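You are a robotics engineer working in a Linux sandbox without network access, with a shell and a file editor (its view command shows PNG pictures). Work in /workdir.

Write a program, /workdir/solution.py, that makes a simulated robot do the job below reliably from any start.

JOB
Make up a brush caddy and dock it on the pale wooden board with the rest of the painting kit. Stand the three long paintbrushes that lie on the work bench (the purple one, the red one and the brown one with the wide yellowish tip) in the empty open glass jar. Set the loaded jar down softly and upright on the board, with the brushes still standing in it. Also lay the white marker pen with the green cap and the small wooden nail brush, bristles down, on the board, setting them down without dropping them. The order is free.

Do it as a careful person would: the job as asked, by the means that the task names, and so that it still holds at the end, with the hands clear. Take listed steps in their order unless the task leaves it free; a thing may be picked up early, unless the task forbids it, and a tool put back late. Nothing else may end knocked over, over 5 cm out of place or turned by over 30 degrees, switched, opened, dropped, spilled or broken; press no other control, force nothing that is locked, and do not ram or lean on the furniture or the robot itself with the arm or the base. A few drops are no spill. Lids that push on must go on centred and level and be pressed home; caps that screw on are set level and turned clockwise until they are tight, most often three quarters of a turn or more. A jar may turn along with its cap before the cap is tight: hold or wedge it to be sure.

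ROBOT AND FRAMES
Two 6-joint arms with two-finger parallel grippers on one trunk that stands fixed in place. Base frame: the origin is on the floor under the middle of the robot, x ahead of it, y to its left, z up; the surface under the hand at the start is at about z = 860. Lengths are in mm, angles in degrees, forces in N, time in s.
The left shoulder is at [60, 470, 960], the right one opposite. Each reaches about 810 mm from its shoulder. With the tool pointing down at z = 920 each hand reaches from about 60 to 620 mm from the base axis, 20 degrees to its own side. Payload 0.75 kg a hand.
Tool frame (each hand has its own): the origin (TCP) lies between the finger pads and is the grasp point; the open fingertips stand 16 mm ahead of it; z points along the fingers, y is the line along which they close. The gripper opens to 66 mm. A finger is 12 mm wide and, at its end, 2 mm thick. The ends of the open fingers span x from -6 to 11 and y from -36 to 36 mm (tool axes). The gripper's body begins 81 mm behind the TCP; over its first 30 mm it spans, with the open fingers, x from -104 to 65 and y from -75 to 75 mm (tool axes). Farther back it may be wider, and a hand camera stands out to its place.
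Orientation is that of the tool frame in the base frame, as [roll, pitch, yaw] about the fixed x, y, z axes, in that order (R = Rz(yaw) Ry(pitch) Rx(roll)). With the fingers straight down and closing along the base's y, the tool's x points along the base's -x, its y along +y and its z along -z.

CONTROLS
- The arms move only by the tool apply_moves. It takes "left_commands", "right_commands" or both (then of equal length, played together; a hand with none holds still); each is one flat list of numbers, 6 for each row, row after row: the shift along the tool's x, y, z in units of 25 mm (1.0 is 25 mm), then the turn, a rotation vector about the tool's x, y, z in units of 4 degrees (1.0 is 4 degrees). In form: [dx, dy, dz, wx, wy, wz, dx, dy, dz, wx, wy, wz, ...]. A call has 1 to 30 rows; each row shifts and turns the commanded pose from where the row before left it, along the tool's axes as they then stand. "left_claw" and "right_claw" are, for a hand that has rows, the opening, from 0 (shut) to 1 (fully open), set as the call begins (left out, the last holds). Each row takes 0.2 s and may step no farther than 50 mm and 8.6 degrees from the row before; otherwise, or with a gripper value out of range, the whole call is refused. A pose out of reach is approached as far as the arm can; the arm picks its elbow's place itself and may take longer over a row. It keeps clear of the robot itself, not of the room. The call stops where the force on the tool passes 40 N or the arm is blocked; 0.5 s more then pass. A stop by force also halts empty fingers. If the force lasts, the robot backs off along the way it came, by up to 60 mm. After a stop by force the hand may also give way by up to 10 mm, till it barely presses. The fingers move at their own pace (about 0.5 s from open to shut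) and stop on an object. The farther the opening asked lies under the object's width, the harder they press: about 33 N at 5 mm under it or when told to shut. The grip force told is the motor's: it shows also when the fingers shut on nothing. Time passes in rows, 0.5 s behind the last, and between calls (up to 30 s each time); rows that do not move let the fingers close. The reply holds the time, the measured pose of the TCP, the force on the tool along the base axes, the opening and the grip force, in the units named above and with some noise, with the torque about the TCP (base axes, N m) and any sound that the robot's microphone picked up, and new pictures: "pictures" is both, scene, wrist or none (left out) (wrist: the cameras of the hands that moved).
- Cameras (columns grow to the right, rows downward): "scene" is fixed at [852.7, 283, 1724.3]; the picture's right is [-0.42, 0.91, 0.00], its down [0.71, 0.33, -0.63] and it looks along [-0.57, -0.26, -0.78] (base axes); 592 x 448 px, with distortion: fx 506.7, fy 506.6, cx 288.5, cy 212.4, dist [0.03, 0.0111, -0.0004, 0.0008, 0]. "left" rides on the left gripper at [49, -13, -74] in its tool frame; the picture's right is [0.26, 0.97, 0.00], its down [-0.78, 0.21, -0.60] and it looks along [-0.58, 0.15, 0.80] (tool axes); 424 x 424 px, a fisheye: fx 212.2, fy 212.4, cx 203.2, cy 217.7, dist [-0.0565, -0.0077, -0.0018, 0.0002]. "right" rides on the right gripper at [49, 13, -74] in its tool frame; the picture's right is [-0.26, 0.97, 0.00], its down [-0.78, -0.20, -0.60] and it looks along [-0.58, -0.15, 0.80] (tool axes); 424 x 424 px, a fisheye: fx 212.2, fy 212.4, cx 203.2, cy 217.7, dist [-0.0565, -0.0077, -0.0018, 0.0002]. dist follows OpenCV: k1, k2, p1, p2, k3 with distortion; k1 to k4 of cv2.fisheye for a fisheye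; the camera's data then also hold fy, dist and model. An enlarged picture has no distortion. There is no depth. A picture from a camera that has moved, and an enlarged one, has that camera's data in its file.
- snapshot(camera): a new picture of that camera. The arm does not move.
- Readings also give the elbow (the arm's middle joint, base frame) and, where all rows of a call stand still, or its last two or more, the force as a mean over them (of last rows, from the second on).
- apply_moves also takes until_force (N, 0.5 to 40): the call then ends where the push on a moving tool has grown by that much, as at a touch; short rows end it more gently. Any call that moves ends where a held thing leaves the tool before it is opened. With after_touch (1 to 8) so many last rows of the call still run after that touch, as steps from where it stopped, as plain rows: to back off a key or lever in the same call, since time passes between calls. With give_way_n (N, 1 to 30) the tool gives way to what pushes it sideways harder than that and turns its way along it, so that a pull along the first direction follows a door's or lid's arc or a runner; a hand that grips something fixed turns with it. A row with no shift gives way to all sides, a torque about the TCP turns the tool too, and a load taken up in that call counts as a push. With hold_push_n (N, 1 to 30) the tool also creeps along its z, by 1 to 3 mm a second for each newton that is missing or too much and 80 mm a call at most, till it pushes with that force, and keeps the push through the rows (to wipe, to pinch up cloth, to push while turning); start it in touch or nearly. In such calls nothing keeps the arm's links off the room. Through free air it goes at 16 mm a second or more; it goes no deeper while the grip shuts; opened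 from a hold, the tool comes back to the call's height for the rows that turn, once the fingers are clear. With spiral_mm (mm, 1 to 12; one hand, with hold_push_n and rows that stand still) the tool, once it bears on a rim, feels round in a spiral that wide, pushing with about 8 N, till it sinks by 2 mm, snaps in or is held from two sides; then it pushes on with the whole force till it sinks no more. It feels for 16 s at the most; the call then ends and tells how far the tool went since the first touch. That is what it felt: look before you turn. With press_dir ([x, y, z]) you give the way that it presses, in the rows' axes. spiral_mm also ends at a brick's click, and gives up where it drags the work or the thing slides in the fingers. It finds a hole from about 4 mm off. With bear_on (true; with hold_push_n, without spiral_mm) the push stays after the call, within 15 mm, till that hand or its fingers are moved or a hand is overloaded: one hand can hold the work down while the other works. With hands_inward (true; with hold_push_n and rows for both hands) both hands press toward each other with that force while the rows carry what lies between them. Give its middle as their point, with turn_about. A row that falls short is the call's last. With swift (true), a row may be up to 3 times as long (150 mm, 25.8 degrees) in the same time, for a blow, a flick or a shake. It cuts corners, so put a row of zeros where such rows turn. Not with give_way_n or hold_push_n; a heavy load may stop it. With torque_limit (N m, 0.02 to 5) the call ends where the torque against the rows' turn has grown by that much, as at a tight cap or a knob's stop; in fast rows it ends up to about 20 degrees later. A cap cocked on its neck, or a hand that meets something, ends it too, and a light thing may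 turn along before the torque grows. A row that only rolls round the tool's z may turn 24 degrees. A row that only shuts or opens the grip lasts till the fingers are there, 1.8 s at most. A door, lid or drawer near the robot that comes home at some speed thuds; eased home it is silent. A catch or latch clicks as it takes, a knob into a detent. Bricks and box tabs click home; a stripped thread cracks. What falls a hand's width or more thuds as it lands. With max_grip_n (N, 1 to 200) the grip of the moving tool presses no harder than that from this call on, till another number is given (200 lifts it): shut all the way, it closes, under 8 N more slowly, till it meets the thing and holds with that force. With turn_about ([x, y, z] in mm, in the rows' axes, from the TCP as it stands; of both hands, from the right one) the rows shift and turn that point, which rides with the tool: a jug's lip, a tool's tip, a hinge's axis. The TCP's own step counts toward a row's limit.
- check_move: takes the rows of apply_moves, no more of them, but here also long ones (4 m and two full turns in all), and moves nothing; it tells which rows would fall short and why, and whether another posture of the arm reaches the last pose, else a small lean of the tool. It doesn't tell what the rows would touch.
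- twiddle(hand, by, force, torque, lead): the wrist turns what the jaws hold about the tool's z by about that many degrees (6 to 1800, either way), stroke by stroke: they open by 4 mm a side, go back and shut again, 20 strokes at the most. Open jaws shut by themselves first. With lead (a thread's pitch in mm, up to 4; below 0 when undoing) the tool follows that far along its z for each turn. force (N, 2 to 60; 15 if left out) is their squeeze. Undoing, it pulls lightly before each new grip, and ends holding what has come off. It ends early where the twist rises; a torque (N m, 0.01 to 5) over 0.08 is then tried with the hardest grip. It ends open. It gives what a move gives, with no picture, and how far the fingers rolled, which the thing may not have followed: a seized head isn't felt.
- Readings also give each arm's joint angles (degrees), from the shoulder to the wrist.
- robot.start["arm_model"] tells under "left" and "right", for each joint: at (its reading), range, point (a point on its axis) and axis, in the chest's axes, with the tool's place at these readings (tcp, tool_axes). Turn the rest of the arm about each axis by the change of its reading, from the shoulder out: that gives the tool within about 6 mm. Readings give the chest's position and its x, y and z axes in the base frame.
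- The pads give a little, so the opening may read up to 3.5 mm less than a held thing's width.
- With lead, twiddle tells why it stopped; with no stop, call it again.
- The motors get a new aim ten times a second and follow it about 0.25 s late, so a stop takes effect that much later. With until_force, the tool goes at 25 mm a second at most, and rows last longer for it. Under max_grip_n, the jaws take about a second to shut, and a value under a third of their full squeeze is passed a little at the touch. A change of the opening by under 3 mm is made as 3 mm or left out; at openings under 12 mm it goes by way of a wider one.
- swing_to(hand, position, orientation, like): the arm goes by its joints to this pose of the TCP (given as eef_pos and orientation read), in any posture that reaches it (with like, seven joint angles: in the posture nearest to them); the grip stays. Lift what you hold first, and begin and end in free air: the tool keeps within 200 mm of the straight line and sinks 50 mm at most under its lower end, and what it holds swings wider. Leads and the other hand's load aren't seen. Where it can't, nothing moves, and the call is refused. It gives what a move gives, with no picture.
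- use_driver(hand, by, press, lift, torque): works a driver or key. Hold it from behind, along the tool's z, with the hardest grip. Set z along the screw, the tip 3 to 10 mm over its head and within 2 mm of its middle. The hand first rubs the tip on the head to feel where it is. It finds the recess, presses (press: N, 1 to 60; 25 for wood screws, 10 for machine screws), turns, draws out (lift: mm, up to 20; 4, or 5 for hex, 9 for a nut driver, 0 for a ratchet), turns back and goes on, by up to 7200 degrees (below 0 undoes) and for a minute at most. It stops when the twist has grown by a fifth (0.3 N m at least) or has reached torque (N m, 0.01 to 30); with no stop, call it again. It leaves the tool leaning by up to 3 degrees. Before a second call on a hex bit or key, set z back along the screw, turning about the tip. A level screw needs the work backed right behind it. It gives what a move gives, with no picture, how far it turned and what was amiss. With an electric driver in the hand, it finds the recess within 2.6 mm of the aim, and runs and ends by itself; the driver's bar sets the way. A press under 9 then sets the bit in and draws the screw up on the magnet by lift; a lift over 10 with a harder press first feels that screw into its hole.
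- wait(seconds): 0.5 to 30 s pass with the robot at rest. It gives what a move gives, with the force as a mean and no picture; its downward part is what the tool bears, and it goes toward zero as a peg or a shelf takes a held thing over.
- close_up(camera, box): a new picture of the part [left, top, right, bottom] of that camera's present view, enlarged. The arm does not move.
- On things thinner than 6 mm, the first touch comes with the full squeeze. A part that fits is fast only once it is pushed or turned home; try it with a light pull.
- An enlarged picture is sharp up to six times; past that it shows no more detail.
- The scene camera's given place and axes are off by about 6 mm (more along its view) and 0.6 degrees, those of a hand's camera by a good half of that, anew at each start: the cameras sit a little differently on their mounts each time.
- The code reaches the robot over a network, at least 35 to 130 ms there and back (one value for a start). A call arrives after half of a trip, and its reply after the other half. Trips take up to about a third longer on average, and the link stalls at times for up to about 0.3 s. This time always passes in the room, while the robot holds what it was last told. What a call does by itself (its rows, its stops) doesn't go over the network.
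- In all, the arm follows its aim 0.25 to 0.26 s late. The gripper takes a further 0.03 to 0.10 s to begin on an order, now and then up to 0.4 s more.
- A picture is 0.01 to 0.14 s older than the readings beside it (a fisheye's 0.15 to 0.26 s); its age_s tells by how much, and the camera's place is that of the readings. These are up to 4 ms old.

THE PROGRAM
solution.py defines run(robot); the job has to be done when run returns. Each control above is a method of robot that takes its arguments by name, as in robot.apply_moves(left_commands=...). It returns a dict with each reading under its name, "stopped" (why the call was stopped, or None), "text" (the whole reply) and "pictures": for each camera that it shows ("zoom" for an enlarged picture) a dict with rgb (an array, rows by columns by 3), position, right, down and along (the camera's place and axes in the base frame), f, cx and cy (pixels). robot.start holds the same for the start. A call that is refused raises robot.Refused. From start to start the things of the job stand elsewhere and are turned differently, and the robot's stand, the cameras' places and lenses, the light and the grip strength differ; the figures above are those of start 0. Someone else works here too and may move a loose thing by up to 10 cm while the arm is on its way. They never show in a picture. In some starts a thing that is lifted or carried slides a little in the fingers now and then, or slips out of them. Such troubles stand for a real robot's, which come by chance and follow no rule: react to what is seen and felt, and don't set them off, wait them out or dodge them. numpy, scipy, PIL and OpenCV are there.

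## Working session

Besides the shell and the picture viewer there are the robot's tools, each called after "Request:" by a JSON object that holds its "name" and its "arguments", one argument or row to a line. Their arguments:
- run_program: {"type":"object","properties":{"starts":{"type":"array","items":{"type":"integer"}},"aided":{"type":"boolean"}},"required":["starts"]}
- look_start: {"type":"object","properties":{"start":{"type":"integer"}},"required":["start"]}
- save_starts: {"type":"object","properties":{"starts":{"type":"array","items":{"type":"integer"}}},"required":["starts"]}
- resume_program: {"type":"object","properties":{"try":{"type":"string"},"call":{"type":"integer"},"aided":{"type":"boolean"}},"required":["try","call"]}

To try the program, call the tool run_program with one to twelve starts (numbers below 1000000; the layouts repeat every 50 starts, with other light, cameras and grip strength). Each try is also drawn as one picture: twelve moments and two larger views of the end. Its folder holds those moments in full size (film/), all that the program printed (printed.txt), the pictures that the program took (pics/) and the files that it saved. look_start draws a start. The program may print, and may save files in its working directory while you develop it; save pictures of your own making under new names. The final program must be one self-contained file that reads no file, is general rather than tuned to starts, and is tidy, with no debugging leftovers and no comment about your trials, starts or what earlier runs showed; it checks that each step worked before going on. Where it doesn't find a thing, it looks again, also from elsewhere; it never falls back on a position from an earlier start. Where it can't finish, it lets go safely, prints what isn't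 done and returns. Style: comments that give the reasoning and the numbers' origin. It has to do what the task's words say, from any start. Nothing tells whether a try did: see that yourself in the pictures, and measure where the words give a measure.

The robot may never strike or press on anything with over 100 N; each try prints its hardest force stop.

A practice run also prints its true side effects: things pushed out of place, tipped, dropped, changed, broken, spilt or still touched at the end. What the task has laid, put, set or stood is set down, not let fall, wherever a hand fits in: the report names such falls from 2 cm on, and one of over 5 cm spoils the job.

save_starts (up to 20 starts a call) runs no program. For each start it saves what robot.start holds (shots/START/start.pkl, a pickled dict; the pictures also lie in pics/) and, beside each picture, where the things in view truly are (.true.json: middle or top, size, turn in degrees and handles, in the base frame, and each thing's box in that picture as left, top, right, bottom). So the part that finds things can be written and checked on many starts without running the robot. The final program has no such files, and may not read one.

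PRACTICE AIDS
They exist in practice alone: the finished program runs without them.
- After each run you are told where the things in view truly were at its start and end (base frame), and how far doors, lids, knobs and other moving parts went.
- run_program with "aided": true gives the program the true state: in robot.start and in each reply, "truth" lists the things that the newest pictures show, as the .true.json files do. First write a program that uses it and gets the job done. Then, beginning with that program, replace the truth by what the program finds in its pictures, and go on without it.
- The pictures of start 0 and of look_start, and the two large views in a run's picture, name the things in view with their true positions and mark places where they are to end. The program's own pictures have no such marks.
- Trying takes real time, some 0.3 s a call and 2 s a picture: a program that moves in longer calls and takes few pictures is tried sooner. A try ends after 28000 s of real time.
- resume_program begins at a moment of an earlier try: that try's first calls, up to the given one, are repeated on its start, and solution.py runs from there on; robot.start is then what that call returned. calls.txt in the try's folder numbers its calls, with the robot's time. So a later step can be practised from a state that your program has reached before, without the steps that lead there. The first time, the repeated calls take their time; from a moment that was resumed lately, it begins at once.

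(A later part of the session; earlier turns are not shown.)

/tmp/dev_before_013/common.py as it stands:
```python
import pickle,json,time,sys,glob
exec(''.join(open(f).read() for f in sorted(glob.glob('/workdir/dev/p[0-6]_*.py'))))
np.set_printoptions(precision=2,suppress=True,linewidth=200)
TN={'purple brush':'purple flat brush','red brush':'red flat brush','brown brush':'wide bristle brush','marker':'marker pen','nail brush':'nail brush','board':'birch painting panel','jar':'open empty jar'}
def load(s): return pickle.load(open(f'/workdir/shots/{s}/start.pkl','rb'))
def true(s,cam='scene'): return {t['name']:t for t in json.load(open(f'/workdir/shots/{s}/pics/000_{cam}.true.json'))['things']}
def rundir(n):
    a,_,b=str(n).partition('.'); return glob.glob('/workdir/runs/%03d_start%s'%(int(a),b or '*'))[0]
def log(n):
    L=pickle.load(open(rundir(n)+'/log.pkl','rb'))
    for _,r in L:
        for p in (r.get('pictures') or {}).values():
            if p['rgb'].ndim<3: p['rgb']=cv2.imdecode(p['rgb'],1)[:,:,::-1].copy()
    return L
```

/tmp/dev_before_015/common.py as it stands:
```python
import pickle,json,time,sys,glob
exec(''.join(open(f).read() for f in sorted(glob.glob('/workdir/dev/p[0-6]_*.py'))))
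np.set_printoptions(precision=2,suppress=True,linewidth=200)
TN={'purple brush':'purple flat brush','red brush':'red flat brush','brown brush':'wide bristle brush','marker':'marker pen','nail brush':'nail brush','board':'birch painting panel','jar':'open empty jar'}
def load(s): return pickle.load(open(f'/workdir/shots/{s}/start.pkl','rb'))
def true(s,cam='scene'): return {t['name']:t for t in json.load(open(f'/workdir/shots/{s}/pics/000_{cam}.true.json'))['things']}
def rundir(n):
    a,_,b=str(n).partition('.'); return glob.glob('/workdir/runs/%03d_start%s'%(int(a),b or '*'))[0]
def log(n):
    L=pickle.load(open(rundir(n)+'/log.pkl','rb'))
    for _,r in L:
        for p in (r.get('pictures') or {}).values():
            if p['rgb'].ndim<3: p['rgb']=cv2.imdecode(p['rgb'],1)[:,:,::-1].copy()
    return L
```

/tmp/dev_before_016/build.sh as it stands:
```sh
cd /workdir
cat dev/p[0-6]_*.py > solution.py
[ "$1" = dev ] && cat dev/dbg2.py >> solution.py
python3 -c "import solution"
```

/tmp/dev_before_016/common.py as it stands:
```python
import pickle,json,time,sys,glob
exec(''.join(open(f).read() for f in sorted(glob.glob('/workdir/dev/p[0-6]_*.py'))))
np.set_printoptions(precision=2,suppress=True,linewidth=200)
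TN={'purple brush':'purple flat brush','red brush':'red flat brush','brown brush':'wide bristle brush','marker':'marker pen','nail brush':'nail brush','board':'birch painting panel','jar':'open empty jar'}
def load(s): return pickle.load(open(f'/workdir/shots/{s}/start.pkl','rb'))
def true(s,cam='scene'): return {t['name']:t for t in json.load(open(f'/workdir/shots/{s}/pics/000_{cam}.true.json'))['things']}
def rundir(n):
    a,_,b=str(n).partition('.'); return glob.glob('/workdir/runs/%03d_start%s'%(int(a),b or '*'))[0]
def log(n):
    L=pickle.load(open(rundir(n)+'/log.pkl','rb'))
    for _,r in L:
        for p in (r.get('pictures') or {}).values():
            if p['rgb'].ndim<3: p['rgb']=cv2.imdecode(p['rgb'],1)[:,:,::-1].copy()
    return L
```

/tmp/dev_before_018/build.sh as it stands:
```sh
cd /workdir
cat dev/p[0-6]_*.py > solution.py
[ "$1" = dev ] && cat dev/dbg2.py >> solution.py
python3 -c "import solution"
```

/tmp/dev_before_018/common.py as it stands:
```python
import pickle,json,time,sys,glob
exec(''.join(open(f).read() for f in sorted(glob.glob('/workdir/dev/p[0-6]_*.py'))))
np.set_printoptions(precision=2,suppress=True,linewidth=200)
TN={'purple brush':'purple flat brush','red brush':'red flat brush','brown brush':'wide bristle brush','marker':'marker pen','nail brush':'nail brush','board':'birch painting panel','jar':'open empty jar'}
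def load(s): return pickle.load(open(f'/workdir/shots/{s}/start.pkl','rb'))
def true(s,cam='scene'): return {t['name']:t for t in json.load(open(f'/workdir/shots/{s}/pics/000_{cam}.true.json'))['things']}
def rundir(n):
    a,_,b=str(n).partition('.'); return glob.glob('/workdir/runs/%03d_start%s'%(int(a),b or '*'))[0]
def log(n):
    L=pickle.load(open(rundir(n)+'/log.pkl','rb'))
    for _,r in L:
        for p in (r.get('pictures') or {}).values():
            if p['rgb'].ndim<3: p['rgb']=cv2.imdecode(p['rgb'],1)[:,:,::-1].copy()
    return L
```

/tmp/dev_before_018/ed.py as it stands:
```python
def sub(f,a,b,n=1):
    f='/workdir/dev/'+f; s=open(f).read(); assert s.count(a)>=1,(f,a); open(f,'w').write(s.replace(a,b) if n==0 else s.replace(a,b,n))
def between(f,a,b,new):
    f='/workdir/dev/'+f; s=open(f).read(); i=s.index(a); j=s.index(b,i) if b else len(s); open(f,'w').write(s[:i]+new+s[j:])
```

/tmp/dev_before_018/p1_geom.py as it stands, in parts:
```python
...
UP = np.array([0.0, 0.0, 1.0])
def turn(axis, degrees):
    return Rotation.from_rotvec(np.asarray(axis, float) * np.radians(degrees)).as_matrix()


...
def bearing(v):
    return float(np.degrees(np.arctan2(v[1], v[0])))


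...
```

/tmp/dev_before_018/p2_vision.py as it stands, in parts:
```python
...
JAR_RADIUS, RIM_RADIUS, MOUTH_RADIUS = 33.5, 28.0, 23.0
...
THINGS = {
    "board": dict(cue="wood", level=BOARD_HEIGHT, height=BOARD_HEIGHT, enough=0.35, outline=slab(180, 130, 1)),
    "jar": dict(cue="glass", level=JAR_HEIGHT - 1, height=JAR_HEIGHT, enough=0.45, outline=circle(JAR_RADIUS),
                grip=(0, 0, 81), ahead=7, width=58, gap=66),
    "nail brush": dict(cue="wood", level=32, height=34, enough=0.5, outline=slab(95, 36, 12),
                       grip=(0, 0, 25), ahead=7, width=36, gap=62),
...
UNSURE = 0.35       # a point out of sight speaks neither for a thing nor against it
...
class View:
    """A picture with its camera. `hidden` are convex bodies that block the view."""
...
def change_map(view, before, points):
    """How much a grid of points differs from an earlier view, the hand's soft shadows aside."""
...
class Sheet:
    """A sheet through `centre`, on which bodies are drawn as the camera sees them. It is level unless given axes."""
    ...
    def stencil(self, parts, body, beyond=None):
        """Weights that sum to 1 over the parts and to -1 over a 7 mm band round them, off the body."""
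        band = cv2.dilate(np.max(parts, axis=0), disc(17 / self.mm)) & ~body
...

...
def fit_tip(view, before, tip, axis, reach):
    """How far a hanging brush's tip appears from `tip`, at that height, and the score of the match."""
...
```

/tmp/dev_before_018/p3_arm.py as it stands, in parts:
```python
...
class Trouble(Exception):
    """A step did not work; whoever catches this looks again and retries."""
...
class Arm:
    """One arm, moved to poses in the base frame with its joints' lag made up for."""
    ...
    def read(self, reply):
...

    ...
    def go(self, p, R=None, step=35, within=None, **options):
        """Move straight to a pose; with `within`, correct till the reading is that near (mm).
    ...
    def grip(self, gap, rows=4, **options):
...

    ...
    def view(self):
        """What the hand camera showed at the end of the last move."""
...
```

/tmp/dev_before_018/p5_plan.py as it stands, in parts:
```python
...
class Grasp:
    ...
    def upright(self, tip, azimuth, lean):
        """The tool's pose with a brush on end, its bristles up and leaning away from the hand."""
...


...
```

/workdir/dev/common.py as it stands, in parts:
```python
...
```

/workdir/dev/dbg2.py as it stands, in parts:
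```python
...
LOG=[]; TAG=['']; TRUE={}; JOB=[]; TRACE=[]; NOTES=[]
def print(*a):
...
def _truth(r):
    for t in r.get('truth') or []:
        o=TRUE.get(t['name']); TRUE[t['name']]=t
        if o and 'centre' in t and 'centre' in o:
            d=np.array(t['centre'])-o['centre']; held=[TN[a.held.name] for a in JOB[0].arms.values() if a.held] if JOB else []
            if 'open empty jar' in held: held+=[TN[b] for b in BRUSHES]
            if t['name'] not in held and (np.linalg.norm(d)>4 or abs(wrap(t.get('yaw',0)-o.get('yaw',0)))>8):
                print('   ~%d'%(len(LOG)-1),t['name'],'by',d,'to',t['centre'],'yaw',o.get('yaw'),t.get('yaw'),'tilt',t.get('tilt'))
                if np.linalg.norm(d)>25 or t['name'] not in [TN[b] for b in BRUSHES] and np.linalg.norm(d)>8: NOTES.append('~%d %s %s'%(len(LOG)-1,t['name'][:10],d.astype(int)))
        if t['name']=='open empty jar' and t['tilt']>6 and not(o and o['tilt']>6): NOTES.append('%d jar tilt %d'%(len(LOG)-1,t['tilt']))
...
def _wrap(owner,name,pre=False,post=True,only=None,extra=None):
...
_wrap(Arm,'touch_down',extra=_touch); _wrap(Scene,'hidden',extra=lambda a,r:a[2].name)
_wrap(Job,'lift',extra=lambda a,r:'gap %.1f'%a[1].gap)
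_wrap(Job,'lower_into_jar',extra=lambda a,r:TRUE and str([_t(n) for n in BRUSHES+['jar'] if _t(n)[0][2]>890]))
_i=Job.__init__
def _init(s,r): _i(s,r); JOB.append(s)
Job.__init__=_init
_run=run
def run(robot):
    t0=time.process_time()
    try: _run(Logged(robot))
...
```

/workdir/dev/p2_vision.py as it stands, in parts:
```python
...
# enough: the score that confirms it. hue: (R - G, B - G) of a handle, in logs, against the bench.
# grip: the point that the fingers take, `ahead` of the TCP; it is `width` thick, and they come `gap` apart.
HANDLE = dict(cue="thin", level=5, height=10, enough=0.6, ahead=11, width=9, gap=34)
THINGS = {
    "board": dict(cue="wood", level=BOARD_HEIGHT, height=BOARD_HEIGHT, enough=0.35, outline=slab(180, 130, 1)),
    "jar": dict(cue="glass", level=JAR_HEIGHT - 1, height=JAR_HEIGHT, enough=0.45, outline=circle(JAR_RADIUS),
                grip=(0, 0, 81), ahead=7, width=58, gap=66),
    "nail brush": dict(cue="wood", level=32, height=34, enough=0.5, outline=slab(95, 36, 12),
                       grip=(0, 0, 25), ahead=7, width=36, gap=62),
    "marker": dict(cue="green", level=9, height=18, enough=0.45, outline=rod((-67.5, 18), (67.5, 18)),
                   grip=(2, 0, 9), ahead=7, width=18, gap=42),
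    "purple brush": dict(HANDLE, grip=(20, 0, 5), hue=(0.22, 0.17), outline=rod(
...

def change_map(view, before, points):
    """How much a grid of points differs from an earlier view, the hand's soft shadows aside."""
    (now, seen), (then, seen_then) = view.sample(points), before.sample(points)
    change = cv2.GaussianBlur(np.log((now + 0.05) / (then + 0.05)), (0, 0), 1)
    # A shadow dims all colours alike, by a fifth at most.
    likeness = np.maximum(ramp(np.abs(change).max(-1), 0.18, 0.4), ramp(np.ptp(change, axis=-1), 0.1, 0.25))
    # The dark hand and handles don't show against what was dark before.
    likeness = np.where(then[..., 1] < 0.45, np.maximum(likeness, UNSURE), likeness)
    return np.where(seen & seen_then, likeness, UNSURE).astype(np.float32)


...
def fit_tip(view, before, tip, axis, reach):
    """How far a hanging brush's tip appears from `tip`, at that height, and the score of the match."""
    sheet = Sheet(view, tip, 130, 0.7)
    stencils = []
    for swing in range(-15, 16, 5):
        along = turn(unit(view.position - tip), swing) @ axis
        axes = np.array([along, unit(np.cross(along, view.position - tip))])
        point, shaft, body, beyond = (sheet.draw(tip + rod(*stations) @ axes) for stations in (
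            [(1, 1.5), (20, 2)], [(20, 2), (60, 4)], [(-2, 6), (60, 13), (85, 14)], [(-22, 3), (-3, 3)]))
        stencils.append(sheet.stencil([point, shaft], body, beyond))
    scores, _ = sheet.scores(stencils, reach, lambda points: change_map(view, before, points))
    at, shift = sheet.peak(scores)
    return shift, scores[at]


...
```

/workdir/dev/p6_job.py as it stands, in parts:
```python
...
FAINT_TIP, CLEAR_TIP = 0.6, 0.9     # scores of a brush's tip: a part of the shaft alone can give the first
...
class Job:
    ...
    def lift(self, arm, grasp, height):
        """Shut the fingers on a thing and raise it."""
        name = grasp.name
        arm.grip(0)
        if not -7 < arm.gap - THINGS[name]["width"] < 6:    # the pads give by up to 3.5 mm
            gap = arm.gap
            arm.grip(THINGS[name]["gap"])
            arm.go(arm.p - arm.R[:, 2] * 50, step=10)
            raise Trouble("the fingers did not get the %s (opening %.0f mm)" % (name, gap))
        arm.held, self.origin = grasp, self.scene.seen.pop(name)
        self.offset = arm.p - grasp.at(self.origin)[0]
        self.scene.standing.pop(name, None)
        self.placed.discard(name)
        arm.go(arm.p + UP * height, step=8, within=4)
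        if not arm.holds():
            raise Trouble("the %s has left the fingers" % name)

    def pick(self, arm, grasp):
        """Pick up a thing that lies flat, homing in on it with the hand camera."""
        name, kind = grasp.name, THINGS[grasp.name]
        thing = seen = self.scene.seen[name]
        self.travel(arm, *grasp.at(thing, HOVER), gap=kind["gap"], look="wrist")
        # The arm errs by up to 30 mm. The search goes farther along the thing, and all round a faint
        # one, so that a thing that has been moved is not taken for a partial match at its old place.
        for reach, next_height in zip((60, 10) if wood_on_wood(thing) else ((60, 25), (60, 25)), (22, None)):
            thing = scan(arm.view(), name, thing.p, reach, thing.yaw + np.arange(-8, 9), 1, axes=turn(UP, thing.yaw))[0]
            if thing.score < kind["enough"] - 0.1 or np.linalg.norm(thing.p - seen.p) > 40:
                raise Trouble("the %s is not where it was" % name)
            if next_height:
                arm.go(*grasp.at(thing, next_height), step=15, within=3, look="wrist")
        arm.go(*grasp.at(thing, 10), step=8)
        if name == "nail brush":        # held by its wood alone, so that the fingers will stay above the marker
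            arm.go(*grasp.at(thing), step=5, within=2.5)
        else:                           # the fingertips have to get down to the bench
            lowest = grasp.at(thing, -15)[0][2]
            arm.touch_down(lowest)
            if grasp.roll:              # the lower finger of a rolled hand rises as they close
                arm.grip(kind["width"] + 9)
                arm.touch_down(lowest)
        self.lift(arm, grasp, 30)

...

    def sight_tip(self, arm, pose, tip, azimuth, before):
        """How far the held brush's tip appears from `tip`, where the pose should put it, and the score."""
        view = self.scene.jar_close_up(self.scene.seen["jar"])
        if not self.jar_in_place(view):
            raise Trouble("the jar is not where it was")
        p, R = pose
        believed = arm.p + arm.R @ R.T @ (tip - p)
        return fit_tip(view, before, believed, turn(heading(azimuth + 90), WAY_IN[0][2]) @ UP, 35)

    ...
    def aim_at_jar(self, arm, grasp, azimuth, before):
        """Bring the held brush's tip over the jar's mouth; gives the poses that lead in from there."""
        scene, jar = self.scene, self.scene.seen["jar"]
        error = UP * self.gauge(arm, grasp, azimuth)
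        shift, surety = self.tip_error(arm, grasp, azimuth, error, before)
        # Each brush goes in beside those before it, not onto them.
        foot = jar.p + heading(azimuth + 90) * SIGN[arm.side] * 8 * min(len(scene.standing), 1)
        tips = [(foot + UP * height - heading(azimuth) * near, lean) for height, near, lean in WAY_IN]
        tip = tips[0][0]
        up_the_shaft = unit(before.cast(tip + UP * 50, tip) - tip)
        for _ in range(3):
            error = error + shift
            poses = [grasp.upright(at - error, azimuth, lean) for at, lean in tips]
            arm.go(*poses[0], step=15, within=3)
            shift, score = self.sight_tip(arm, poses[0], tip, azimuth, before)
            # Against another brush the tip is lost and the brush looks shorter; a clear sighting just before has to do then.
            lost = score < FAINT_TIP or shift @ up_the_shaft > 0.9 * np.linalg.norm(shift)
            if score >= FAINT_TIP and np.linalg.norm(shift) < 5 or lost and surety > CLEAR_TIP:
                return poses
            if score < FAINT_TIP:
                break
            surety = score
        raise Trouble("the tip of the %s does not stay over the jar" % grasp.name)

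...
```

```bash
cd /workdir && cat > /tmp/e6.py <<'EOF'
exec(open('/workdir/dev/ed.py').read())
F='p6_job.py'
between(F,'''        name = grasp.name
        arm.grip(0)''','''        arm.held, self.origin''','''        name, kind = grasp.name, THINGS[grasp.name]
        arm.grip(0)
        if arm.gap > kind["width"] + 1.5 or arm.reply["stopped"]:
            # A fingertip has caught on the bench or its edge, or on the jar's shoulder.
            arm.grip(kind["gap"])
            arm.go(arm.p + UP * kind["spare"], step=2, within=1.5)
            arm.grip(0)
        if not -7 < arm.gap - kind["width"] < 8 or arm.reply["stopped"]:    # the pads give by up to 3.5 mm
            gap = arm.gap
            arm.grip(kind["gap"])
            arm.go(arm.p - arm.R[:, 2] * 50, step=10)
            raise Trouble("the fingers did not get the %s (opening %.0f mm)" % (name, gap))
''')
sub(F,"def sight_tip(self, arm, pose, tip, azimuth, before):","def sight_tip(self, arm, pose, tip, azimuth, before, reach=35):")
sub(F,"WAY_IN[0][2]) @ UP, 35)","WAY_IN[0][2]) @ UP, reach)")
between(F,'''        tip = tips[0][0]
''','''        raise Trouble("the tip of the %s does not stay''','''        # Over the mouth, standing brushes may hide the tip, which looks like an error along the line
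        # of sight. So after a clear sighting beside the jar, it is only checked across that line.
        reach = (3, 20) if surety > CLEAR_TIP else 35
        for _ in range(3):
            error = error + shift
            poses = [grasp.upright(tip - error, azimuth, lean) for tip, lean in tips]
            arm.go(*poses[0], step=15, within=3)
            shift, score = self.sight_tip(arm, poses[0], tips[0][0], azimuth, before, reach)
            if score < CLEAR_TIP or np.linalg.norm(shift) < 5:
                return poses
''')
V='p2_vision.py'
between(V,'def change_map','    (now, seen)','''def change_map(view, before, points, tint=0.0):
    """How much a grid of points differs from an earlier view, the hand's soft shadows aside.

    What is looked for is dark, and may not show against a dark ground with at least that tint."""
''')
sub(V,'''    # The dark hand and handles don't show against what was dark before.
    likeness = np.where(then[..., 1] < 0.45, np.maximum(likeness, UNSURE), likeness)
''','''    alike = (then[..., 1] < 0.45) & (np.ptp(then, axis=-1) >= tint)
    likeness = np.where(alike, np.maximum(likeness, UNSURE), likeness)
''')
sub(V,'''    """How far a hanging brush's tip appears from `tip`, at that height, and the score of the match."""
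    sheet = Sheet(view, tip, 130, 0.7)''','''    """How far a hanging brush's tip appears from `tip`, at that height, and the score of the match.

    It is looked for within `reach`, along the line of sight and across it."""
    sheet = Sheet(view, tip, 130, 0.7, turn(UP, bearing(tip - view.position)))''')
sub(V,'''        stencils.append(sheet.stencil([point, shaft], body, beyond))
    scores, _ = sheet.scores(stencils, reach, lambda points: change_map(view, before, points))''','''        stencils.append(sheet.stencil([point, shaft], body, beyond))
    scores, _ = sheet.scores(stencils, reach, lambda points: change_map(view, before, points, 0.08))''')
G='p1_geom.py'
sub(G,'''# grip: the point that the fingers take, `ahead` of the TCP; it is `width` thick, and they come `gap` apart.
''','''# grip: the point that the fingers take, `ahead` of the TCP; it is `width` thick, and they come `gap` apart.
# spare: how much higher than that it can still be held.
''')
sub(G,"ahead=11, width=9, gap=34)","ahead=11, width=9, gap=34, spare=2.5)")
sub(G,"ahead=7, width=58, gap=66)","ahead=7, width=2 * RIM_RADIUS, gap=66, spare=8)")
sub(G,"ahead=7, width=36, gap=62)","ahead=7, width=36, gap=62, spare=3)")
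sub(G,"ahead=7, width=18, gap=42)","ahead=7, width=18, gap=42, spare=4)")
EOF
python3 /tmp/e6.py && sh dev/build.sh dev && cat > /tmp/y9.py <<'EOF'
exec(open('/workdir/dev/common.py').read())
T=pickle.load(open('/tmp/tips.pkl','rb')); n=0
for run,i,k,name,v,b,bel,ax,sh,sc in T:
    if run=='17.30': continue
    v,b=View(v),View(b); s,c=fit_tip(v,b,bel,ax,35); s4,c4=fit_tip(v,b,bel,ax,(3,20)); n+=1
    if k==0 and (c<0.9 or np.linalg.norm(s-sh)>3) or k==1 and (c4<0.9 or np.linalg.norm(s4)>4.5):
        print(run,i,k,name[:3],sh[:2].round(),sc,'|',s[:2].round(),'%.2f'%c,'| near %s %.2f'%(s4[:2].round(),c4) if k else '')
print(n)
EOF
python3 /tmp/y9.py
python3 - <<'EOF'
exec(open('/workdir/dev/ed.py').read())
sub('dbg2.py',"if t['name'] not in held and (","if t['name'] not in held and 'dye' not in t['name'] and (")
sub('dbg2.py',"_wrap(Job,'lift',extra=lambda a,r:'gap %.1f'%a[1].gap)","""_wrap(Job,'lift',extra=lambda a,r:'gap %.1f'%a[1].gap)
_gr=Arm.grip
def _grip(s,gap,*a,**k):
    _gr(s,gap,*a,**k)
    if gap==0:
        print('  %d grip -> %.1f z %.1f'%(len(LOG)-1,s.gap,s.p[2]))
        if len(LOG)>4 and any(r.get('call',(0,{}))[1].get(s.side+'_claw')==0 for _,r in LOG[-8:-1]): NOTES.append('%d regrip %.0f'%(len(LOG)-1,s.gap))
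Arm.grip=_grip""")
EOF
sh dev/build.sh dev
```

```text
Traceback (most recent call last):
  File "/tmp/e6.py", line 51, in <module>
    sub(G,'''# grip: the point that the fingers take, `ahead` of the TCP; it is `width` thick, and they come `gap` apart.
    ~~~^^^^^^^^^^^^^^^^^^^^^^^^^^^^^^^^^^^^^^^^^^^^^^^^^^^^^^^^^^^^^^^^^^^^^^^^^^^^^^^^^^^^^^^^^^^^^^^^^^^^^^^^^^^^^^^^^^
  File "<string>", line 2, in sub
AssertionError: ('/workdir/dev/p1_geom.py', '# grip: the point that the fingers take, `ahead` of the TCP; it is `width` thick, and they come `gap` apart.\n')
Traceback (most recent call last):
  File "/tmp/y9.py", line 17, in <module>
    change_map=f; s,c=fit_tip(v,b,bel,ax,35); out.append((s,c))
                      ~~~~~~~^^^^^^^^^^^^^^^
  File "<string>", line 496, in fit_tip
  File "<string>", line 402, in scores
  File "<string>", line 496, in <lambda>
TypeError: mk.<locals>.cm() takes 3 positional arguments but 4 were given
```

```bash
cd /workdir && python3 - <<'EOF'
s=open('/tmp/e6.py').read(); i=s.index("G='p1_geom.py'")
exec(open('/workdir/dev/ed.py').read()); exec(s[i:].replace('p1_geom','p2_vision'))
EOF
sh dev/build.sh dev && cat > /tmp/y9.py <<'EOF'
exec(open('/workdir/dev/common.py').read())
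T=pickle.load(open('/tmp/tips.pkl','rb')); n=0
for run,i,k,name,v,b,bel,ax,sh,sc in T:
    if run=='17.30': continue
    v,b=View(v),View(b); s,c=fit_tip(v,b,bel,ax,35); s4,c4=fit_tip(v,b,bel,ax,(3,20)); n+=1
    if k==0 and (c<0.9 or np.linalg.norm(s-sh)>3) or k==1 and (c4<0.9 or np.linalg.norm(s4)>4.5):
        print(run,i,k,name[:3],sh[:2].round(),sc,'|',s[:2].round(),'%.2f'%c,'| near %s %.2f'%(s4[:2].round(),c4) if k else '')
print(n)
EOF
python3 /tmp/y9.py; grep -c regrip solution.py
```

```text
16.14 155 0 bro [  3. -12.] 0.89 | [  1. -15.] 0.96 
16.20 179 0 red [12. -8.] 0.76 | [ 9. -8.] 1.00 
16.23 144 1 red [-25.   0.] 0.94 | [-22.  -2.] 0.98 | near [-3.  1.] 0.52
17.25 112 0 pur [4. 6.] 0.9 | [4. 9.] 1.00 
17.26 147 0 bro [-11. -20.] 0.8 | [ -6. -22.] 0.79 
17.26 151 1 bro [ 6. 15.] 0.98 | [ 7. 17.] 0.98 | near [7. 1.] 0.84
17.29 88 1 pur [ 1. -1.] 0.79 | [ 2. -1.] 0.88 | near [ 2. -1.] 0.88
18.29 89 1 pur [ 4. -4.] 0.56 | [ 2. -1.] 0.86 | near [ 2. -1.] 0.86
18.32 146 0 bro [-2.  4.] 0.88 | [-2.  4.] 0.89 
18.32 150 1 bro [-5.  3.] 0.88 | [-2. -0.] 0.86 | near [-2. -0.] 0.86
149
1
```

Request:
{"name": "run_program", "arguments": {
  "starts": [30,24,29,33,36,37,38,39],
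  "aided": true
}}

```text
start 30: the program ran to its end; ended at 276 s after 175 calls; force stops 0; side effects: none; picture: runs/019_start30/film.png
truly, at the start (base frame, mm): purple flat brush middle [418.0, 233.0, 865.0], turned -88.0 degrees; open empty jar middle [414.0, 36.0, 903.0], turned 116.0 degrees; red flat brush middle [309.0, 324.0, 865.0], turned -68.0 degrees; wide bristle brush middle [427.0, -178.0, 865.0], turned 70.0 degrees; birch painting panel middle [278.0, -1.0, 869.0], turned -93.0 degrees; marker pen middle [202.0, 275.0, 869.0], turned 95.0 degrees; nail brush middle [316.0, -198.0, 877.0], turned 175.0 degrees; red pigment jar middle [582.0, -83.0, 917.0], turned -90.0 degrees; red-stained jar lid middle [547.0, 13.0, 865.0], turned 90.0 degrees; lilac tissue middle [549.0, -203.0, 860.0], its own corners [[527.0, -126.0, 860.0], [476.0, -234.0, 860.0], [571.0, -279.0, 860.0], [622.0, -171.0, 860.0]], 100% lying open; white tissue middle [547.0, -224.0, 861.0], its own corners [[518.0, -150.0, 861.0], [477.0, -262.0, 860.0], [575.0, -298.0, 860.0], [616.0, -186.0, 862.0]], 100% lying open; pencil middle [571.0, -142.0, 863.0], turned 157.0 degrees; violet pigment jar middle [620.0, -8.0, 917.0], turned -90.0 degrees; dried dye root middle [662.0, -138.0, 952.0], turned -119.0 degrees; ochre pigment jar middle [644.0, -128.0, 918.0], turned -90.0 degrees; navy jar lid middle [584.0, 131.0, 865.0], turned -90.0 degrees
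truly, at the end (base frame, mm): purple flat brush middle [318.0, 35.0, 977.0], turned -13.0 degrees; open empty jar middle [304.0, 39.0, 921.0], turned 115.0 degrees; red flat brush middle [325.0, 40.0, 967.0], turned -10.0 degrees; wide bristle brush middle [323.0, 27.0, 971.0], turned -9.0 degrees; birch painting panel middle [274.0, 0.0, 869.0], turned -93.0 degrees; marker pen middle [239.0, 6.0, 887.0], turned 82.0 degrees; nail brush middle [295.0, -47.0, 895.0], turned -54.0 degrees; weighing dish middle [350.0, 590.0, 875.0], turned -90.0 degrees; porcelain muller middle [485.0, 610.0, 911.0], turned -90.0 degrees; recipe card middle [280.0, -730.0, 860.0], its own corners [[238.0, -669.0, 860.0], [247.0, -796.0, 860.0], [322.0, -791.0, 860.0], [313.0, -664.0, 860.0]], 100% lying open; pestle middle [307.0, 779.0, 954.0], turned -34.0 degrees; mortar middle [336.0, 760.0, 905.0], turned -60.0 degrees; granite grinding slab middle [565.0, 435.0, 870.0], turned -87.0 degrees; pigment spoon middle [550.0, 275.0, 867.0], turned 5.0 degrees
OK calls 176 cpu 29 inset [14, 0, 4] apart [12, 17, 15] |

start 24: the program ran to its end; ended at 286 s after 185 calls; force stops 0; side effects: none; picture: runs/019_start24/film.png
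truly, at the start (base frame, mm): purple flat brush middle [401.0, 180.0, 865.0], turned -76.0 degrees; open empty jar middle [428.0, -32.0, 903.0], turned 152.0 degrees; red flat brush middle [305.0, 198.0, 865.0], turned 83.0 degrees; wide bristle brush middle [349.0, -321.0, 865.0], turned 100.0 degrees; birch painting panel middle [265.0, -89.0, 869.0], turned 2.0 degrees; marker pen middle [218.0, 197.0, 869.0], turned -87.0 degrees; nail brush middle [246.0, -245.0, 877.0], turned -90.0 degrees; red-stained jar lid middle [547.0, -88.0, 865.0], turned 90.0 degrees; red pigment jar middle [582.0, -183.0, 917.0], turned -90.0 degrees; pigment spoon middle [550.0, 175.0, 867.0], turned 5.0 degrees; navy jar lid middle [584.0, 31.0, 865.0], turned -90.0 degrees; violet pigment jar middle [620.0, -108.0, 917.0], turned -90.0 degrees; pencil middle [571.0, -242.0, 863.0], turned 157.0 degrees; lilac tissue middle [549.0, -303.0, 860.0], its own corners [[527.0, -226.0, 860.0], [476.0, -335.0, 860.0], [571.0, -379.0, 860.0], [622.0, -271.0, 860.0]], 100% lying open; white tissue middle [547.0, -324.0, 861.0], its own corners [[518.0, -250.0, 861.0], [477.0, -362.0, 860.0], [575.0, -398.0, 860.0], [616.0, -286.0, 862.0]], 100% lying open; dried dye root middle [662.0, -238.0, 952.0], turned -119.0 degrees
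truly, at the end (base frame, mm): purple flat brush middle [332.0, -95.0, 975.0], turned 2.0 degrees; open empty jar middle [312.0, -107.0, 921.0], turned 158.0 degrees; red flat brush middle [332.0, -104.0, 967.0], turned 0.0 degrees; wide bristle brush middle [332.0, -114.0, 970.0], turned -6.0 degrees; birch painting panel middle [265.0, -87.0, 869.0], turned 2.0 degrees; marker pen middle [265.0, -44.0, 887.0], turned 178.0 degrees; nail brush middle [221.0, -110.0, 895.0], turned 40.0 degrees; white tissue middle [547.0, -324.0, 861.0], its own corners [[518.0, -250.0, 861.0], [477.0, -362.0, 860.0], [575.0, -398.0, 860.0], [616.0, -286.0, 862.0]], 100% lying open; granite grinding slab middle [565.0, 335.0, 870.0], turned -87.0 degrees; lilac tissue middle [549.0, -303.0, 860.0], its own corners [[527.0, -226.0, 860.0], [476.0, -335.0, 860.0], [571.0, -379.0, 860.0], [622.0, -271.0, 860.0]], 100% lying open; batch stamp middle [430.0, -770.0, 899.0], turned -90.0 degrees; recipe card middle [280.0, -830.0, 860.0], its own corners [[238.0, -769.0, 860.0], [246.0, -896.0, 860.0], [322.0, -891.0, 860.0], [313.0, -764.0, 860.0]], 100% lying open
truly, parts that move: right hot plate heat dial turns from 210 (shut) to 0 (open) degrees: 210 at the start, 210 to 210 on the way, 210 at the end
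OK calls 186 cpu 27 inset [8, 1, 9] apart [19, 20, 16] | 168 regrip 55

start 29: the program ran to its end; ended at 298 s after 181 calls; force stops 0; side effects: none; picture: runs/019_start29/film.png
truly, at the start (base frame, mm): purple flat brush middle [421.0, 227.0, 865.0], turned -66.0 degrees; open empty jar middle [504.0, 9.0, 903.0], turned -9.0 degrees; red flat brush middle [350.0, 120.0, 865.0], turned -90.0 degrees; wide bristle brush middle [466.0, -374.0, 865.0], turned -108.0 degrees; birch painting panel middle [339.0, -159.0, 869.0], turned -96.0 degrees; marker pen middle [289.0, 111.0, 869.0], turned 116.0 degrees; nail brush middle [366.0, -326.0, 877.0], turned 92.0 degrees; red pigment jar middle [632.0, -233.0, 917.0], turned -90.0 degrees; red-stained jar lid middle [597.0, -137.0, 865.0], turned 90.0 degrees; pigment spoon middle [600.0, 125.0, 867.0], turned 5.0 degrees
truly, at the end (base frame, mm): purple flat brush middle [390.0, -106.0, 973.0], turned -3.0 degrees; open empty jar middle [367.0, -111.0, 921.0], turned -8.0 degrees; red flat brush middle [381.0, -113.0, 970.0], turned -1.0 degrees; wide bristle brush middle [386.0, -122.0, 971.0], turned -5.0 degrees; birch painting panel middle [339.0, -159.0, 869.0], turned -96.0 degrees; marker pen middle [298.0, -152.0, 887.0], turned 81.0 degrees; nail brush middle [361.0, -207.0, 895.0], turned -61.0 degrees; pestle middle [357.0, 629.0, 954.0], turned -34.0 degrees; weighing dish middle [400.0, 440.0, 875.0], turned -90.0 degrees; mortar middle [386.0, 610.0, 905.0], turned -60.0 degrees; porcelain muller middle [535.0, 460.0, 911.0], turned -90.0 degrees; white tissue middle [597.0, -374.0, 861.0], its own corners [[568.0, -300.0, 861.0], [527.0, -412.0, 860.0],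 [625.0, -448.0, 860.0], [666.0, -336.0, 862.0]], 100% lying open; lilac tissue middle [599.0, -353.0, 860.0], its own corners [[577.0, -276.0, 860.0], [526.0, -384.0, 860.0], [621.0, -429.0, 860.0], [672.0, -321.0, 860.0]], 100% lying open
truly, parts that move: right hot plate heat dial turns from 210 (shut) to 0 (open) degrees: 210 at the start, 210 to 210 on the way, 210 at the end
OK calls 182 cpu 31 inset [10, 0, 6] apart [24, 20, 19] | 164 regrip 55

start 33: the program ran to its end; ended at 325 s after 208 calls; force stops 0; side effects: none; picture: runs/019_start33/film.png
truly, at the start (base frame, mm): purple flat brush middle [475.0, 176.0, 865.0], turned 4.0 degrees; open empty jar middle [490.0, 59.0, 903.0], turned -28.0 degrees; red flat brush middle [391.0, 366.0, 865.0], turned -18.0 degrees; wide bristle brush middle [392.0, -194.0, 865.0], turned 5.0 degrees; birch painting panel middle [317.0, 7.0, 869.0], turned 83.0 degrees; marker pen middle [355.0, 254.0, 869.0], turned -19.0 degrees; nail brush middle [367.0, -327.0, 877.0], turned 44.0 degrees; red pigment jar middle [632.0, -83.0, 917.0], turned -90.0 degrees; red-stained jar lid middle [597.0, 13.0, 865.0], turned 90.0 degrees; lilac tissue middle [599.0, -203.0, 860.0], its own corners [[577.0, -126.0, 860.0], [526.0, -234.0, 860.0], [621.0, -279.0, 860.0], [672.0, -171.0, 860.0]], 100% lying open; white tissue middle [597.0, -224.0, 861.0], its own corners [[568.0, -150.0, 861.0], [527.0, -262.0, 860.0], [625.0, -298.0, 860.0], [666.0, -186.0, 862.0]], 100% lying open; pencil middle [621.0, -142.0, 863.0], turned 157.0 degrees
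truly, at the end (base frame, mm): purple flat brush middle [363.0, 52.0, 974.0], turned -18.0 degrees; open empty jar middle [339.0, 52.0, 921.0], turned -54.0 degrees; red flat brush middle [358.0, 43.0, 967.0], turned -25.0 degrees; wide bristle brush middle [353.0, 35.0, 971.0], turned -29.0 degrees; birch painting panel middle [320.0, 6.0, 869.0], turned 83.0 degrees; marker pen middle [283.0, 17.0, 887.0], turned 84.0 degrees; nail brush middle [334.0, -39.0, 895.0], turned 120.0 degrees; weighing dish middle [400.0, 590.0, 875.0], turned -90.0 degrees; pestle middle [357.0, 779.0, 954.0], turned -34.0 degrees; recipe card middle [330.0, -730.0, 860.0], its own corners [[288.0, -669.0, 860.0], [297.0, -796.0, 860.0], [372.0, -791.0, 860.0], [363.0, -664.0, 860.0]], 100% lying open; porcelain muller middle [535.0, 610.0, 911.0], turned -90.0 degrees; mortar middle [386.0, 760.0, 905.0], turned -60.0 degrees; granite grinding slab middle [615.0, 435.0, 870.0], turned -87.0 degrees
truly, parts that move: right hot plate heat dial turns from 210 (shut) to 0 (open) degrees: 210 at the start, 210 to 210 on the way, 210 at the end
OK calls 209 cpu 33 inset [15, 3, 8] apart [8, 8, 15] | ~124 open empty [ 9 -4  0]; 129 regrip 54; ~184 open empty [17 -3  0]; 191 regrip 53

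start 36: the program ran to its end; ended at 353 s after 241 calls; force stops 0; side effects: none; picture: runs/019_start36/film.png
truly, at the start (base frame, mm): purple flat brush middle [472.0, 332.0, 865.0], turned 69.0 degrees; open empty jar middle [524.0, 123.0, 903.0], turned -38.0 degrees; red flat brush middle [302.0, 365.0, 865.0], turned -88.0 degrees; wide bristle brush middle [402.0, -156.0, 865.0], turned 13.0 degrees; birch painting panel middle [369.0, 53.0, 869.0], turned -102.0 degrees; marker pen middle [361.0, 247.0, 869.0], turned 90.0 degrees; nail brush middle [346.0, -248.0, 877.0], turned -27.0 degrees; recipe card middle [380.0, -730.0, 860.0], its own corners [[338.0, -669.0, 860.0], [347.0, -796.0, 860.0], [422.0, -791.0, 860.0], [413.0, -664.0, 860.0]], 100% lying open; batch stamp middle [530.0, -670.0, 899.0], turned -90.0 degrees
truly, at the end (base frame, mm): purple flat brush middle [430.0, 102.0, 972.0], turned -1.0 degrees; open empty jar middle [407.0, 99.0, 921.0], turned -34.0 degrees; red flat brush middle [424.0, 112.0, 969.0], turned 7.0 degrees; wide bristle brush middle [427.0, 90.0, 973.0], turned 10.0 degrees; birch painting panel middle [365.0, 54.0, 869.0], turned -102.0 degrees; marker pen middle [329.0, 70.0, 887.0], turned 78.0 degrees; nail brush middle [388.0, 20.0, 895.0], turned 115.0 degrees; weighing dish middle [450.0, 590.0, 875.0], turned -90.0 degrees; pestle middle [407.0, 779.0, 954.0], turned -34.0 degrees; recipe card middle [380.0, -730.0, 860.0], its own corners [[338.0, -669.0, 860.0], [347.0, -796.0, 860.0], [422.0, -791.0, 860.0], [413.0, -664.0, 860.0]], 100% lying open; mortar middle [436.0, 760.0, 905.0], turned -60.0 degrees; porcelain muller middle [585.0, 610.0, 911.0], turned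 -90.0 degrees; batch stamp middle [530.0, -670.0, 899.0], turned -90.0 degrees
OK calls 242 cpu 36 inset [14, -2, 0] apart [21, 28, 8] | ~20 marker pen [ 7 63  0]; ~21 marker pen [ 2 19  0]; 21 the marker is not where it was; 115 regrip 9; 150 regrip 55

start 37: the program ran to its end; ended at 280 s after 172 calls; force stops 0; side effects: none; picture: runs/019_start37/film.png
truly, at the start (base frame, mm): purple flat brush middle [493.0, 197.0, 865.0], turned -91.0 degrees; open empty jar middle [504.0, -49.0, 903.0], turned -30.0 degrees; red flat brush middle [425.0, 187.0, 865.0], turned 104.0 degrees; wide bristle brush middle [455.0, -286.0, 865.0], turned -90.0 degrees; birch painting panel middle [360.0, -58.0, 869.0], turned 101.0 degrees; marker pen middle [320.0, 171.0, 869.0], turned 97.0 degrees; nail brush middle [341.0, -340.0, 877.0], turned -85.0 degrees
truly, at the end (base frame, mm): purple flat brush middle [398.0, -91.0, 978.0], turned -8.0 degrees; open empty jar middle [384.0, -96.0, 921.0], turned -19.0 degrees; red flat brush middle [403.0, -84.0, 970.0], turned -4.0 degrees; wide bristle brush middle [405.0, -96.0, 970.0], turned 4.0 degrees; birch painting panel middle [360.0, -58.0, 869.0], turned 101.0 degrees; marker pen middle [315.0, -67.0, 887.0], turned 103.0 degrees; nail brush middle [367.0, -10.0, 895.0], turned 62.0 degrees; recipe card middle [380.0, -780.0, 860.0], its own corners [[338.0, -719.0, 860.0], [347.0, -846.0, 860.0], [422.0, -841.0, 860.0], [413.0, -714.0, 860.0]], 100% lying open
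OK calls 173 cpu 30 inset [7, 1, 14] apart [13, 17, 12] |

start 38: the program ran to its end; ended at 285 s after 184 calls; force stops 0; side effects: none; picture: runs/019_start38/film.png
truly, at the start (base frame, mm): purple flat brush middle [352.0, 211.0, 865.0], turned -88.0 degrees; open empty jar middle [404.0, -5.0, 903.0], turned 87.0 degrees; red flat brush middle [395.0, 161.0, 865.0], turned 86.0 degrees; wide bristle brush middle [371.0, -297.0, 865.0], turned -57.0 degrees; birch painting panel middle [389.0, -123.0, 869.0], turned 177.0 degrees; marker pen middle [258.0, 134.0, 869.0], turned -85.0 degrees; nail brush middle [230.0, -281.0, 877.0], turned 119.0 degrees; red-stained jar lid middle [547.0, -87.0, 865.0], turned 90.0 degrees; red pigment jar middle [582.0, -183.0, 917.0], turned -90.0 degrees; pigment spoon middle [550.0, 175.0, 867.0], turned 5.0 degrees; navy jar lid middle [584.0, 31.0, 865.0], turned -90.0 degrees; violet pigment jar middle [620.0, -108.0, 917.0], turned -90.0 degrees; pencil middle [571.0, -242.0, 863.0], turned 157.0 degrees; lilac tissue middle [549.0, -303.0, 860.0], its own corners [[527.0, -226.0, 860.0], [476.0, -334.0, 860.0], [571.0, -379.0, 860.0], [622.0, -271.0, 860.0]], 100% lying open; white tissue middle [547.0, -324.0, 861.0], its own corners [[518.0, -250.0, 861.0], [477.0, -362.0, 860.0], [575.0, -398.0, 860.0], [616.0, -286.0, 862.0]], 100% lying open
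truly, at the end (base frame, mm): purple flat brush middle [451.0, -100.0, 978.0], turned -1.0 degrees; open empty jar middle [438.0, -103.0, 921.0], turned 97.0 degrees; red flat brush middle [458.0, -97.0, 968.0], turned -2.0 degrees; wide bristle brush middle [458.0, -110.0, 970.0], turned -7.0 degrees; birch painting panel middle [389.0, -123.0, 869.0], turned 177.0 degrees; marker pen middle [385.0, -172.0, 887.0], turned -5.0 degrees; nail brush middle [349.0, -99.0, 895.0], turned 137.0 degrees; white tissue middle [547.0, -324.0, 861.0], its own corners [[518.0, -250.0, 861.0], [477.0, -362.0, 860.0], [575.0, -398.0, 860.0], [616.0, -286.0, 862.0]], 100% lying open; lilac tissue middle [549.0, -303.0, 860.0], its own corners [[527.0, -226.0, 860.0], [476.0, -334.0, 860.0], [571.0, -379.0, 860.0], [622.0, -271.0, 860.0]], 100% lying open; granite grinding slab middle [565.0, 335.0, 870.0], turned -87.0 degrees; batch stamp middle [430.0, -770.0, 899.0], turned -90.0 degrees
truly, parts that move: right hot plate heat dial turns from 210 (shut) to 0 (open) degrees: 210 at the start, 210 to 210 on the way, 210 at the end
OK calls 185 cpu 30 inset [4, 3, 9] apart [22, 30, 14] | ~162 open empty [12  5  0]; 168 regrip 54

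start 39: the program ran to its end; ended at 357 s after 215 calls; force stops 0; side effects: none; picture: runs/019_start39/film.png
truly, at the start (base frame, mm): purple flat brush middle [453.0, 378.0, 865.0], turned -97.0 degrees; open empty jar middle [539.0, 127.0, 903.0], turned -40.0 degrees; red flat brush middle [354.0, 242.0, 865.0], turned -84.0 degrees; wide bristle brush middle [480.0, -256.0, 865.0], turned 88.0 degrees; birch painting panel middle [309.0, -10.0, 869.0], turned -180.0 degrees; marker pen middle [251.0, 201.0, 869.0], turned 95.0 degrees; nail brush middle [301.0, -199.0, 877.0], turned 179.0 degrees; red pigment jar middle [632.0, -83.0, 917.0], turned -90.0 degrees; red-stained jar lid middle [597.0, 12.0, 865.0], turned 90.0 degrees; pigment spoon middle [600.0, 275.0, 867.0], turned 5.0 degrees; lilac tissue middle [599.0, -203.0, 860.0], its own corners [[577.0, -126.0, 860.0], [526.0, -235.0, 860.0], [621.0, -279.0, 860.0], [672.0, -171.0, 860.0]], 100% lying open; white tissue middle [597.0, -224.0, 861.0], its own corners [[568.0, -150.0, 861.0], [527.0, -262.0, 860.0], [625.0, -298.0, 860.0], [666.0, -186.0, 862.0]], 100% lying open; navy jar lid middle [634.0, 131.0, 865.0], turned -90.0 degrees; pencil middle [621.0, -142.0, 863.0], turned 157.0 degrees
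truly, at the end (base frame, mm): purple flat brush middle [375.0, -25.0, 973.0], turned 2.0 degrees; open empty jar middle [352.0, -29.0, 921.0], turned -37.0 degrees; red flat brush middle [369.0, -16.0, 968.0], turned 9.0 degrees; wide bristle brush middle [372.0, -36.0, 970.0], turned -3.0 degrees; birch painting panel middle [309.0, -10.0, 869.0], turned -180.0 degrees; marker pen middle [313.0, 30.0, 887.0], turned 0.0 degrees; nail brush middle [259.0, -37.0, 895.0], turned 42.0 degrees; weighing dish middle [400.0, 590.0, 875.0], turned -90.0 degrees; recipe card middle [330.0, -730.0, 860.0], its own corners [[288.0, -669.0, 860.0], [296.0, -796.0, 860.0], [372.0, -791.0, 860.0], [363.0, -664.0, 860.0]], 100% lying open; batch stamp middle [480.0, -670.0, 899.0], turned -90.0 degrees; porcelain muller middle [535.0, 610.0, 911.0], turned -90.0 degrees; granite grinding slab middle [615.0, 435.0, 870.0], turned -87.0 degrees
truly, parts that move: right hot plate heat dial turns from 210 (shut) to 0 (open) degrees: 210 at the start, 210 to 210 on the way, 210 at the end
OK calls 216 cpu 32 inset [15, -2, 12] apart [17, 17, 18] | 30 regrip 16; 136 regrip 55; 199 regrip 55
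```

```bash
cd /workdir && for s in 33 38 36 39; do echo == $s; grep -A16 " pick_jar " runs/019_start$s/trace.txt | grep "pick_jar\|fit_\|open empty\|grip" | cut -c1-130; done; grep -h "inspect -> <board" runs/019_start3[38]/trace.txt | head -3; cat /tmp/x7.py | head -30
```

```text
== 33
117 pick_jar   <left jar az190 t-45 r0>
  122 fit_fingers -> [4.2 2.1 0. ] 0.85 
  122 fit_jar -> <jar [488.5  44.  856.6] y0 s0.44 err [ -1.5 -15. ] 0> 
  122 fit_rim -> <jar [488.5  53.7 860. ] y0 s0.66 err [-1.5 -5.3] 0> 
   ~124 open empty jar by [ 9. -4.  0.] to [499.0, 55.0, 903.0] yaw -28.0 -35.0 tilt 0
  125 grip -> 63.0 z 942.7
  129 grip -> 54.4 z 950.6
  136 fit_rim -> <jar [350.3  43.7 906.7] y0 s0.67 err [-2.7 -4.3] 0> 
177 pick_jar   <left jar az190 t-55 r0>
  182 fit_fingers -> [14.   3.5  0. ] 0.15 
  182 fit_jar -> <jar [345.1  33.6 876.1] y0 s0.43 err [  1.1 -16.4] 0> 
  182 fit_rim -> <jar [344.9  44.6 878. ] y0 s0.67 err [ 0.9 -5.4] 0> 
   ~184 open empty jar by [17. -3.  0.] to [361.0, 47.0, 921.0] yaw -35.0 -49.0 tilt 0
  187 grip -> 58.4 z 962.1
  191 grip -> 53.4 z 971.3
  198 fit_rim -> <jar [356.4  44.1 904.4] y0 s0.58 err [-0.6 -4.9] 0> 
== 38
151 pick_jar   <right jar az180 t-45 r0>
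  158 fit_fingers -> [-2.8  2.8  0. ] 0.85 
  158 fit_jar -> <jar [410.7  -6.2 855.2] y0 s0.41 err [ 6.7 -1.2] 0> 
  158 fit_rim -> <jar [407.1  -6.1 860. ] y0 s0.65 err [ 3.1 -1.1] 0> 
   ~162 open empty jar by [12.  5.  0.] to [416.0, 0.0, 903.0] yaw 87.0 96.0 tilt 0
   ~163 open empty jar by [1. 4. 0.] to [417.0, 4.0, 903.0] yaw 96.0 96.0 tilt 1
  163 grip -> 58.3 z 941.7
  168 grip -> 54.0 z 950.1
== 36
135 pick_jar   <left jar az180 t-45 r0>
  139 fit_fingers -> [ 2.8 -3.5  0. ] 0.89 
  139 fit_jar -> <jar [517.4 128.  854.2] y0 s0.44 err [-6.6  5. ] 0> 
  139 fit_rim -> <jar [521.6 122.7 860. ] y0 s0.64 err [-2.4 -0.3] 0> 
  146 grip -> 60.5 z 941.9
  150 grip -> 55.2 z 951.3
  157 fit_rim -> <jar [409.8  96.1 905.4] y0 s0.52 err [-3.2 -3.9] 0> 
214 pick_jar   <left jar az200 t-55 r0>
  218 fit_fingers -> [ 2.1 -7.7  0. ] 0.84 
  218 fit_jar -> <jar [397.3 103.  870.4] y0 s0.31 err [-11.7   3. ] 0> 
  218 fit_rim -> <jar [406.9  99.8 878. ] y0 s0.63 err [-2.1 -0.2] 0> 
  224 grip -> 54.2 z 957.3
  231 fit_rim -> <jar [409.1  99.  902.8] y0 s0.62 err [-1.9 -1. ] 0> 
== 39
123 pick_jar   <left jar az180 t-45 r0>
  128 fit_fingers -> [ 1.4 -9.8  0. ] 0.86 
  128 fit_jar -> <jar [530.7 131.3 852.7] y0 s0.44 err [-8.3  4.3] 0> 
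  128 fit_rim -> <jar [540.3 122.  860. ] y0 s0.80 err [ 1.3 -5. ] 0> 
  132 grip -> 62.0 z 938.2
  136 grip -> 55.2 z 948.4
  143 fit_rim -> <jar [363.2 -33.8 902.9] y0 s0.75 err [ 4.2 -4.8] 0> 
188 pick_jar   <right jar az180 t-45 r0>
  192 fit_fingers -> [-8.4 10.5  0. ] 0.56 
  192 fit_jar -> <jar [351.3 -54.1 857.8] y0 s0.32 err [ -1.7 -22.1] 0> 
  192 fit_rim -> <jar [359.1 -35.7 878. ] y0 s0.76 err [ 6.1 -3.7] 0> 
  196 grip -> 63.7 z 941.9
  199 grip -> 54.7 z 952.3
  206 fit_rim -> <jar [359.6 -39.  905.6] y0 s0.69 err [ 5.6 -3. ] 0> 
  12 inspect -> <board [314.5   1.  860. ] y84 s0.80 err [-2.5 -6. ] 1> 
  12 inspect -> <board [ 394.5 -125.5  860. ] y-2 s0.80 err [ 5.5 -2.5] 1> 
  183 inspect -> <board [ 393.5 -129.5  860. ] y-1 s0.58 err [ 4.5 -6.5] 2> 
exec(open('/workdir/dev/common.py').read())
import re,os
def aim_of(L,txt):
    sw=[]
    for m in list(re.finditer(r'^ +(\d+) fit_fingers -> \[(.*?)\] (\S+)',txt,re.M))[:2]:
        i=int(m.group(1)); side='left' if not sw and i<8 else 'right'
        r=[L[k][1] for k in range(i+1) if 'left_eef_pos' in L[k][1]][-1]
        ray=np.array(r[side+'_eef_pos'])-L[i][1]['pictures']['zoom']['position']
        if float(m.group(3))>0.5: sw.append(np.cross(unit(ray+np.array(m.group(2).split(),float)),unit(ray)))
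    return Rotation.from_rotvec(np.mean(sw,0)).as_matrix()
def aimed(p,aim): return View(dict(p,**{a:aim@p[a] for a in('right','down','along')}))
def truth_at(L,i):
    T={}
    for k in range(i+1):
        for t in L[k][1].get('truth') or []: T[t['name']]=t
    return T
if __name__=='__main__':
  C=[]
  for d in sorted(glob.glob('/workdir/runs/01[4-9]_*')):
    run='%d.%s'%(int(d[14:17]),d.split('start')[1]); txt=open(d+'/trace.txt').read(); L=log(run); aim=aim_of(L,txt)
    bias=np.append(np.array(re.search(r'inspect -> <board .*?err \[(.*?)\]',txt).group(1).split(),float),0)
    for m in re.finditer(r'^ +(\d+) inspect -> <nail brush \[(.*?)878. *\]',txt,re.M):
        i=int(m.group(1)); T=truth_at(L,i); t=T['nail brush']
        if np.linalg.norm(np.array(m.group(2).split(),float)-t['centre'][:2])>30 or t['tilt']>10: continue
        S={n:Sighting(n,at_height(T[TN[n]]['centre'],878 if T[TN[n]]['centre'][2]-THINGS[n]['height']/2>870 else 860)+bias,T[TN[n]]['yaw']) for n in('nail brush','marker','jar','board')}
        C.append((run,i,aimed(L[i][1]['pictures']['zoom'],aim),S))
  pickle.dump([(r,i,v.camera,{n:(s.p,s.yaw) for n,s in S.items()}) for r,i,v,S in C],open('/tmp/wow.pkl','wb')); print(len(C))
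```

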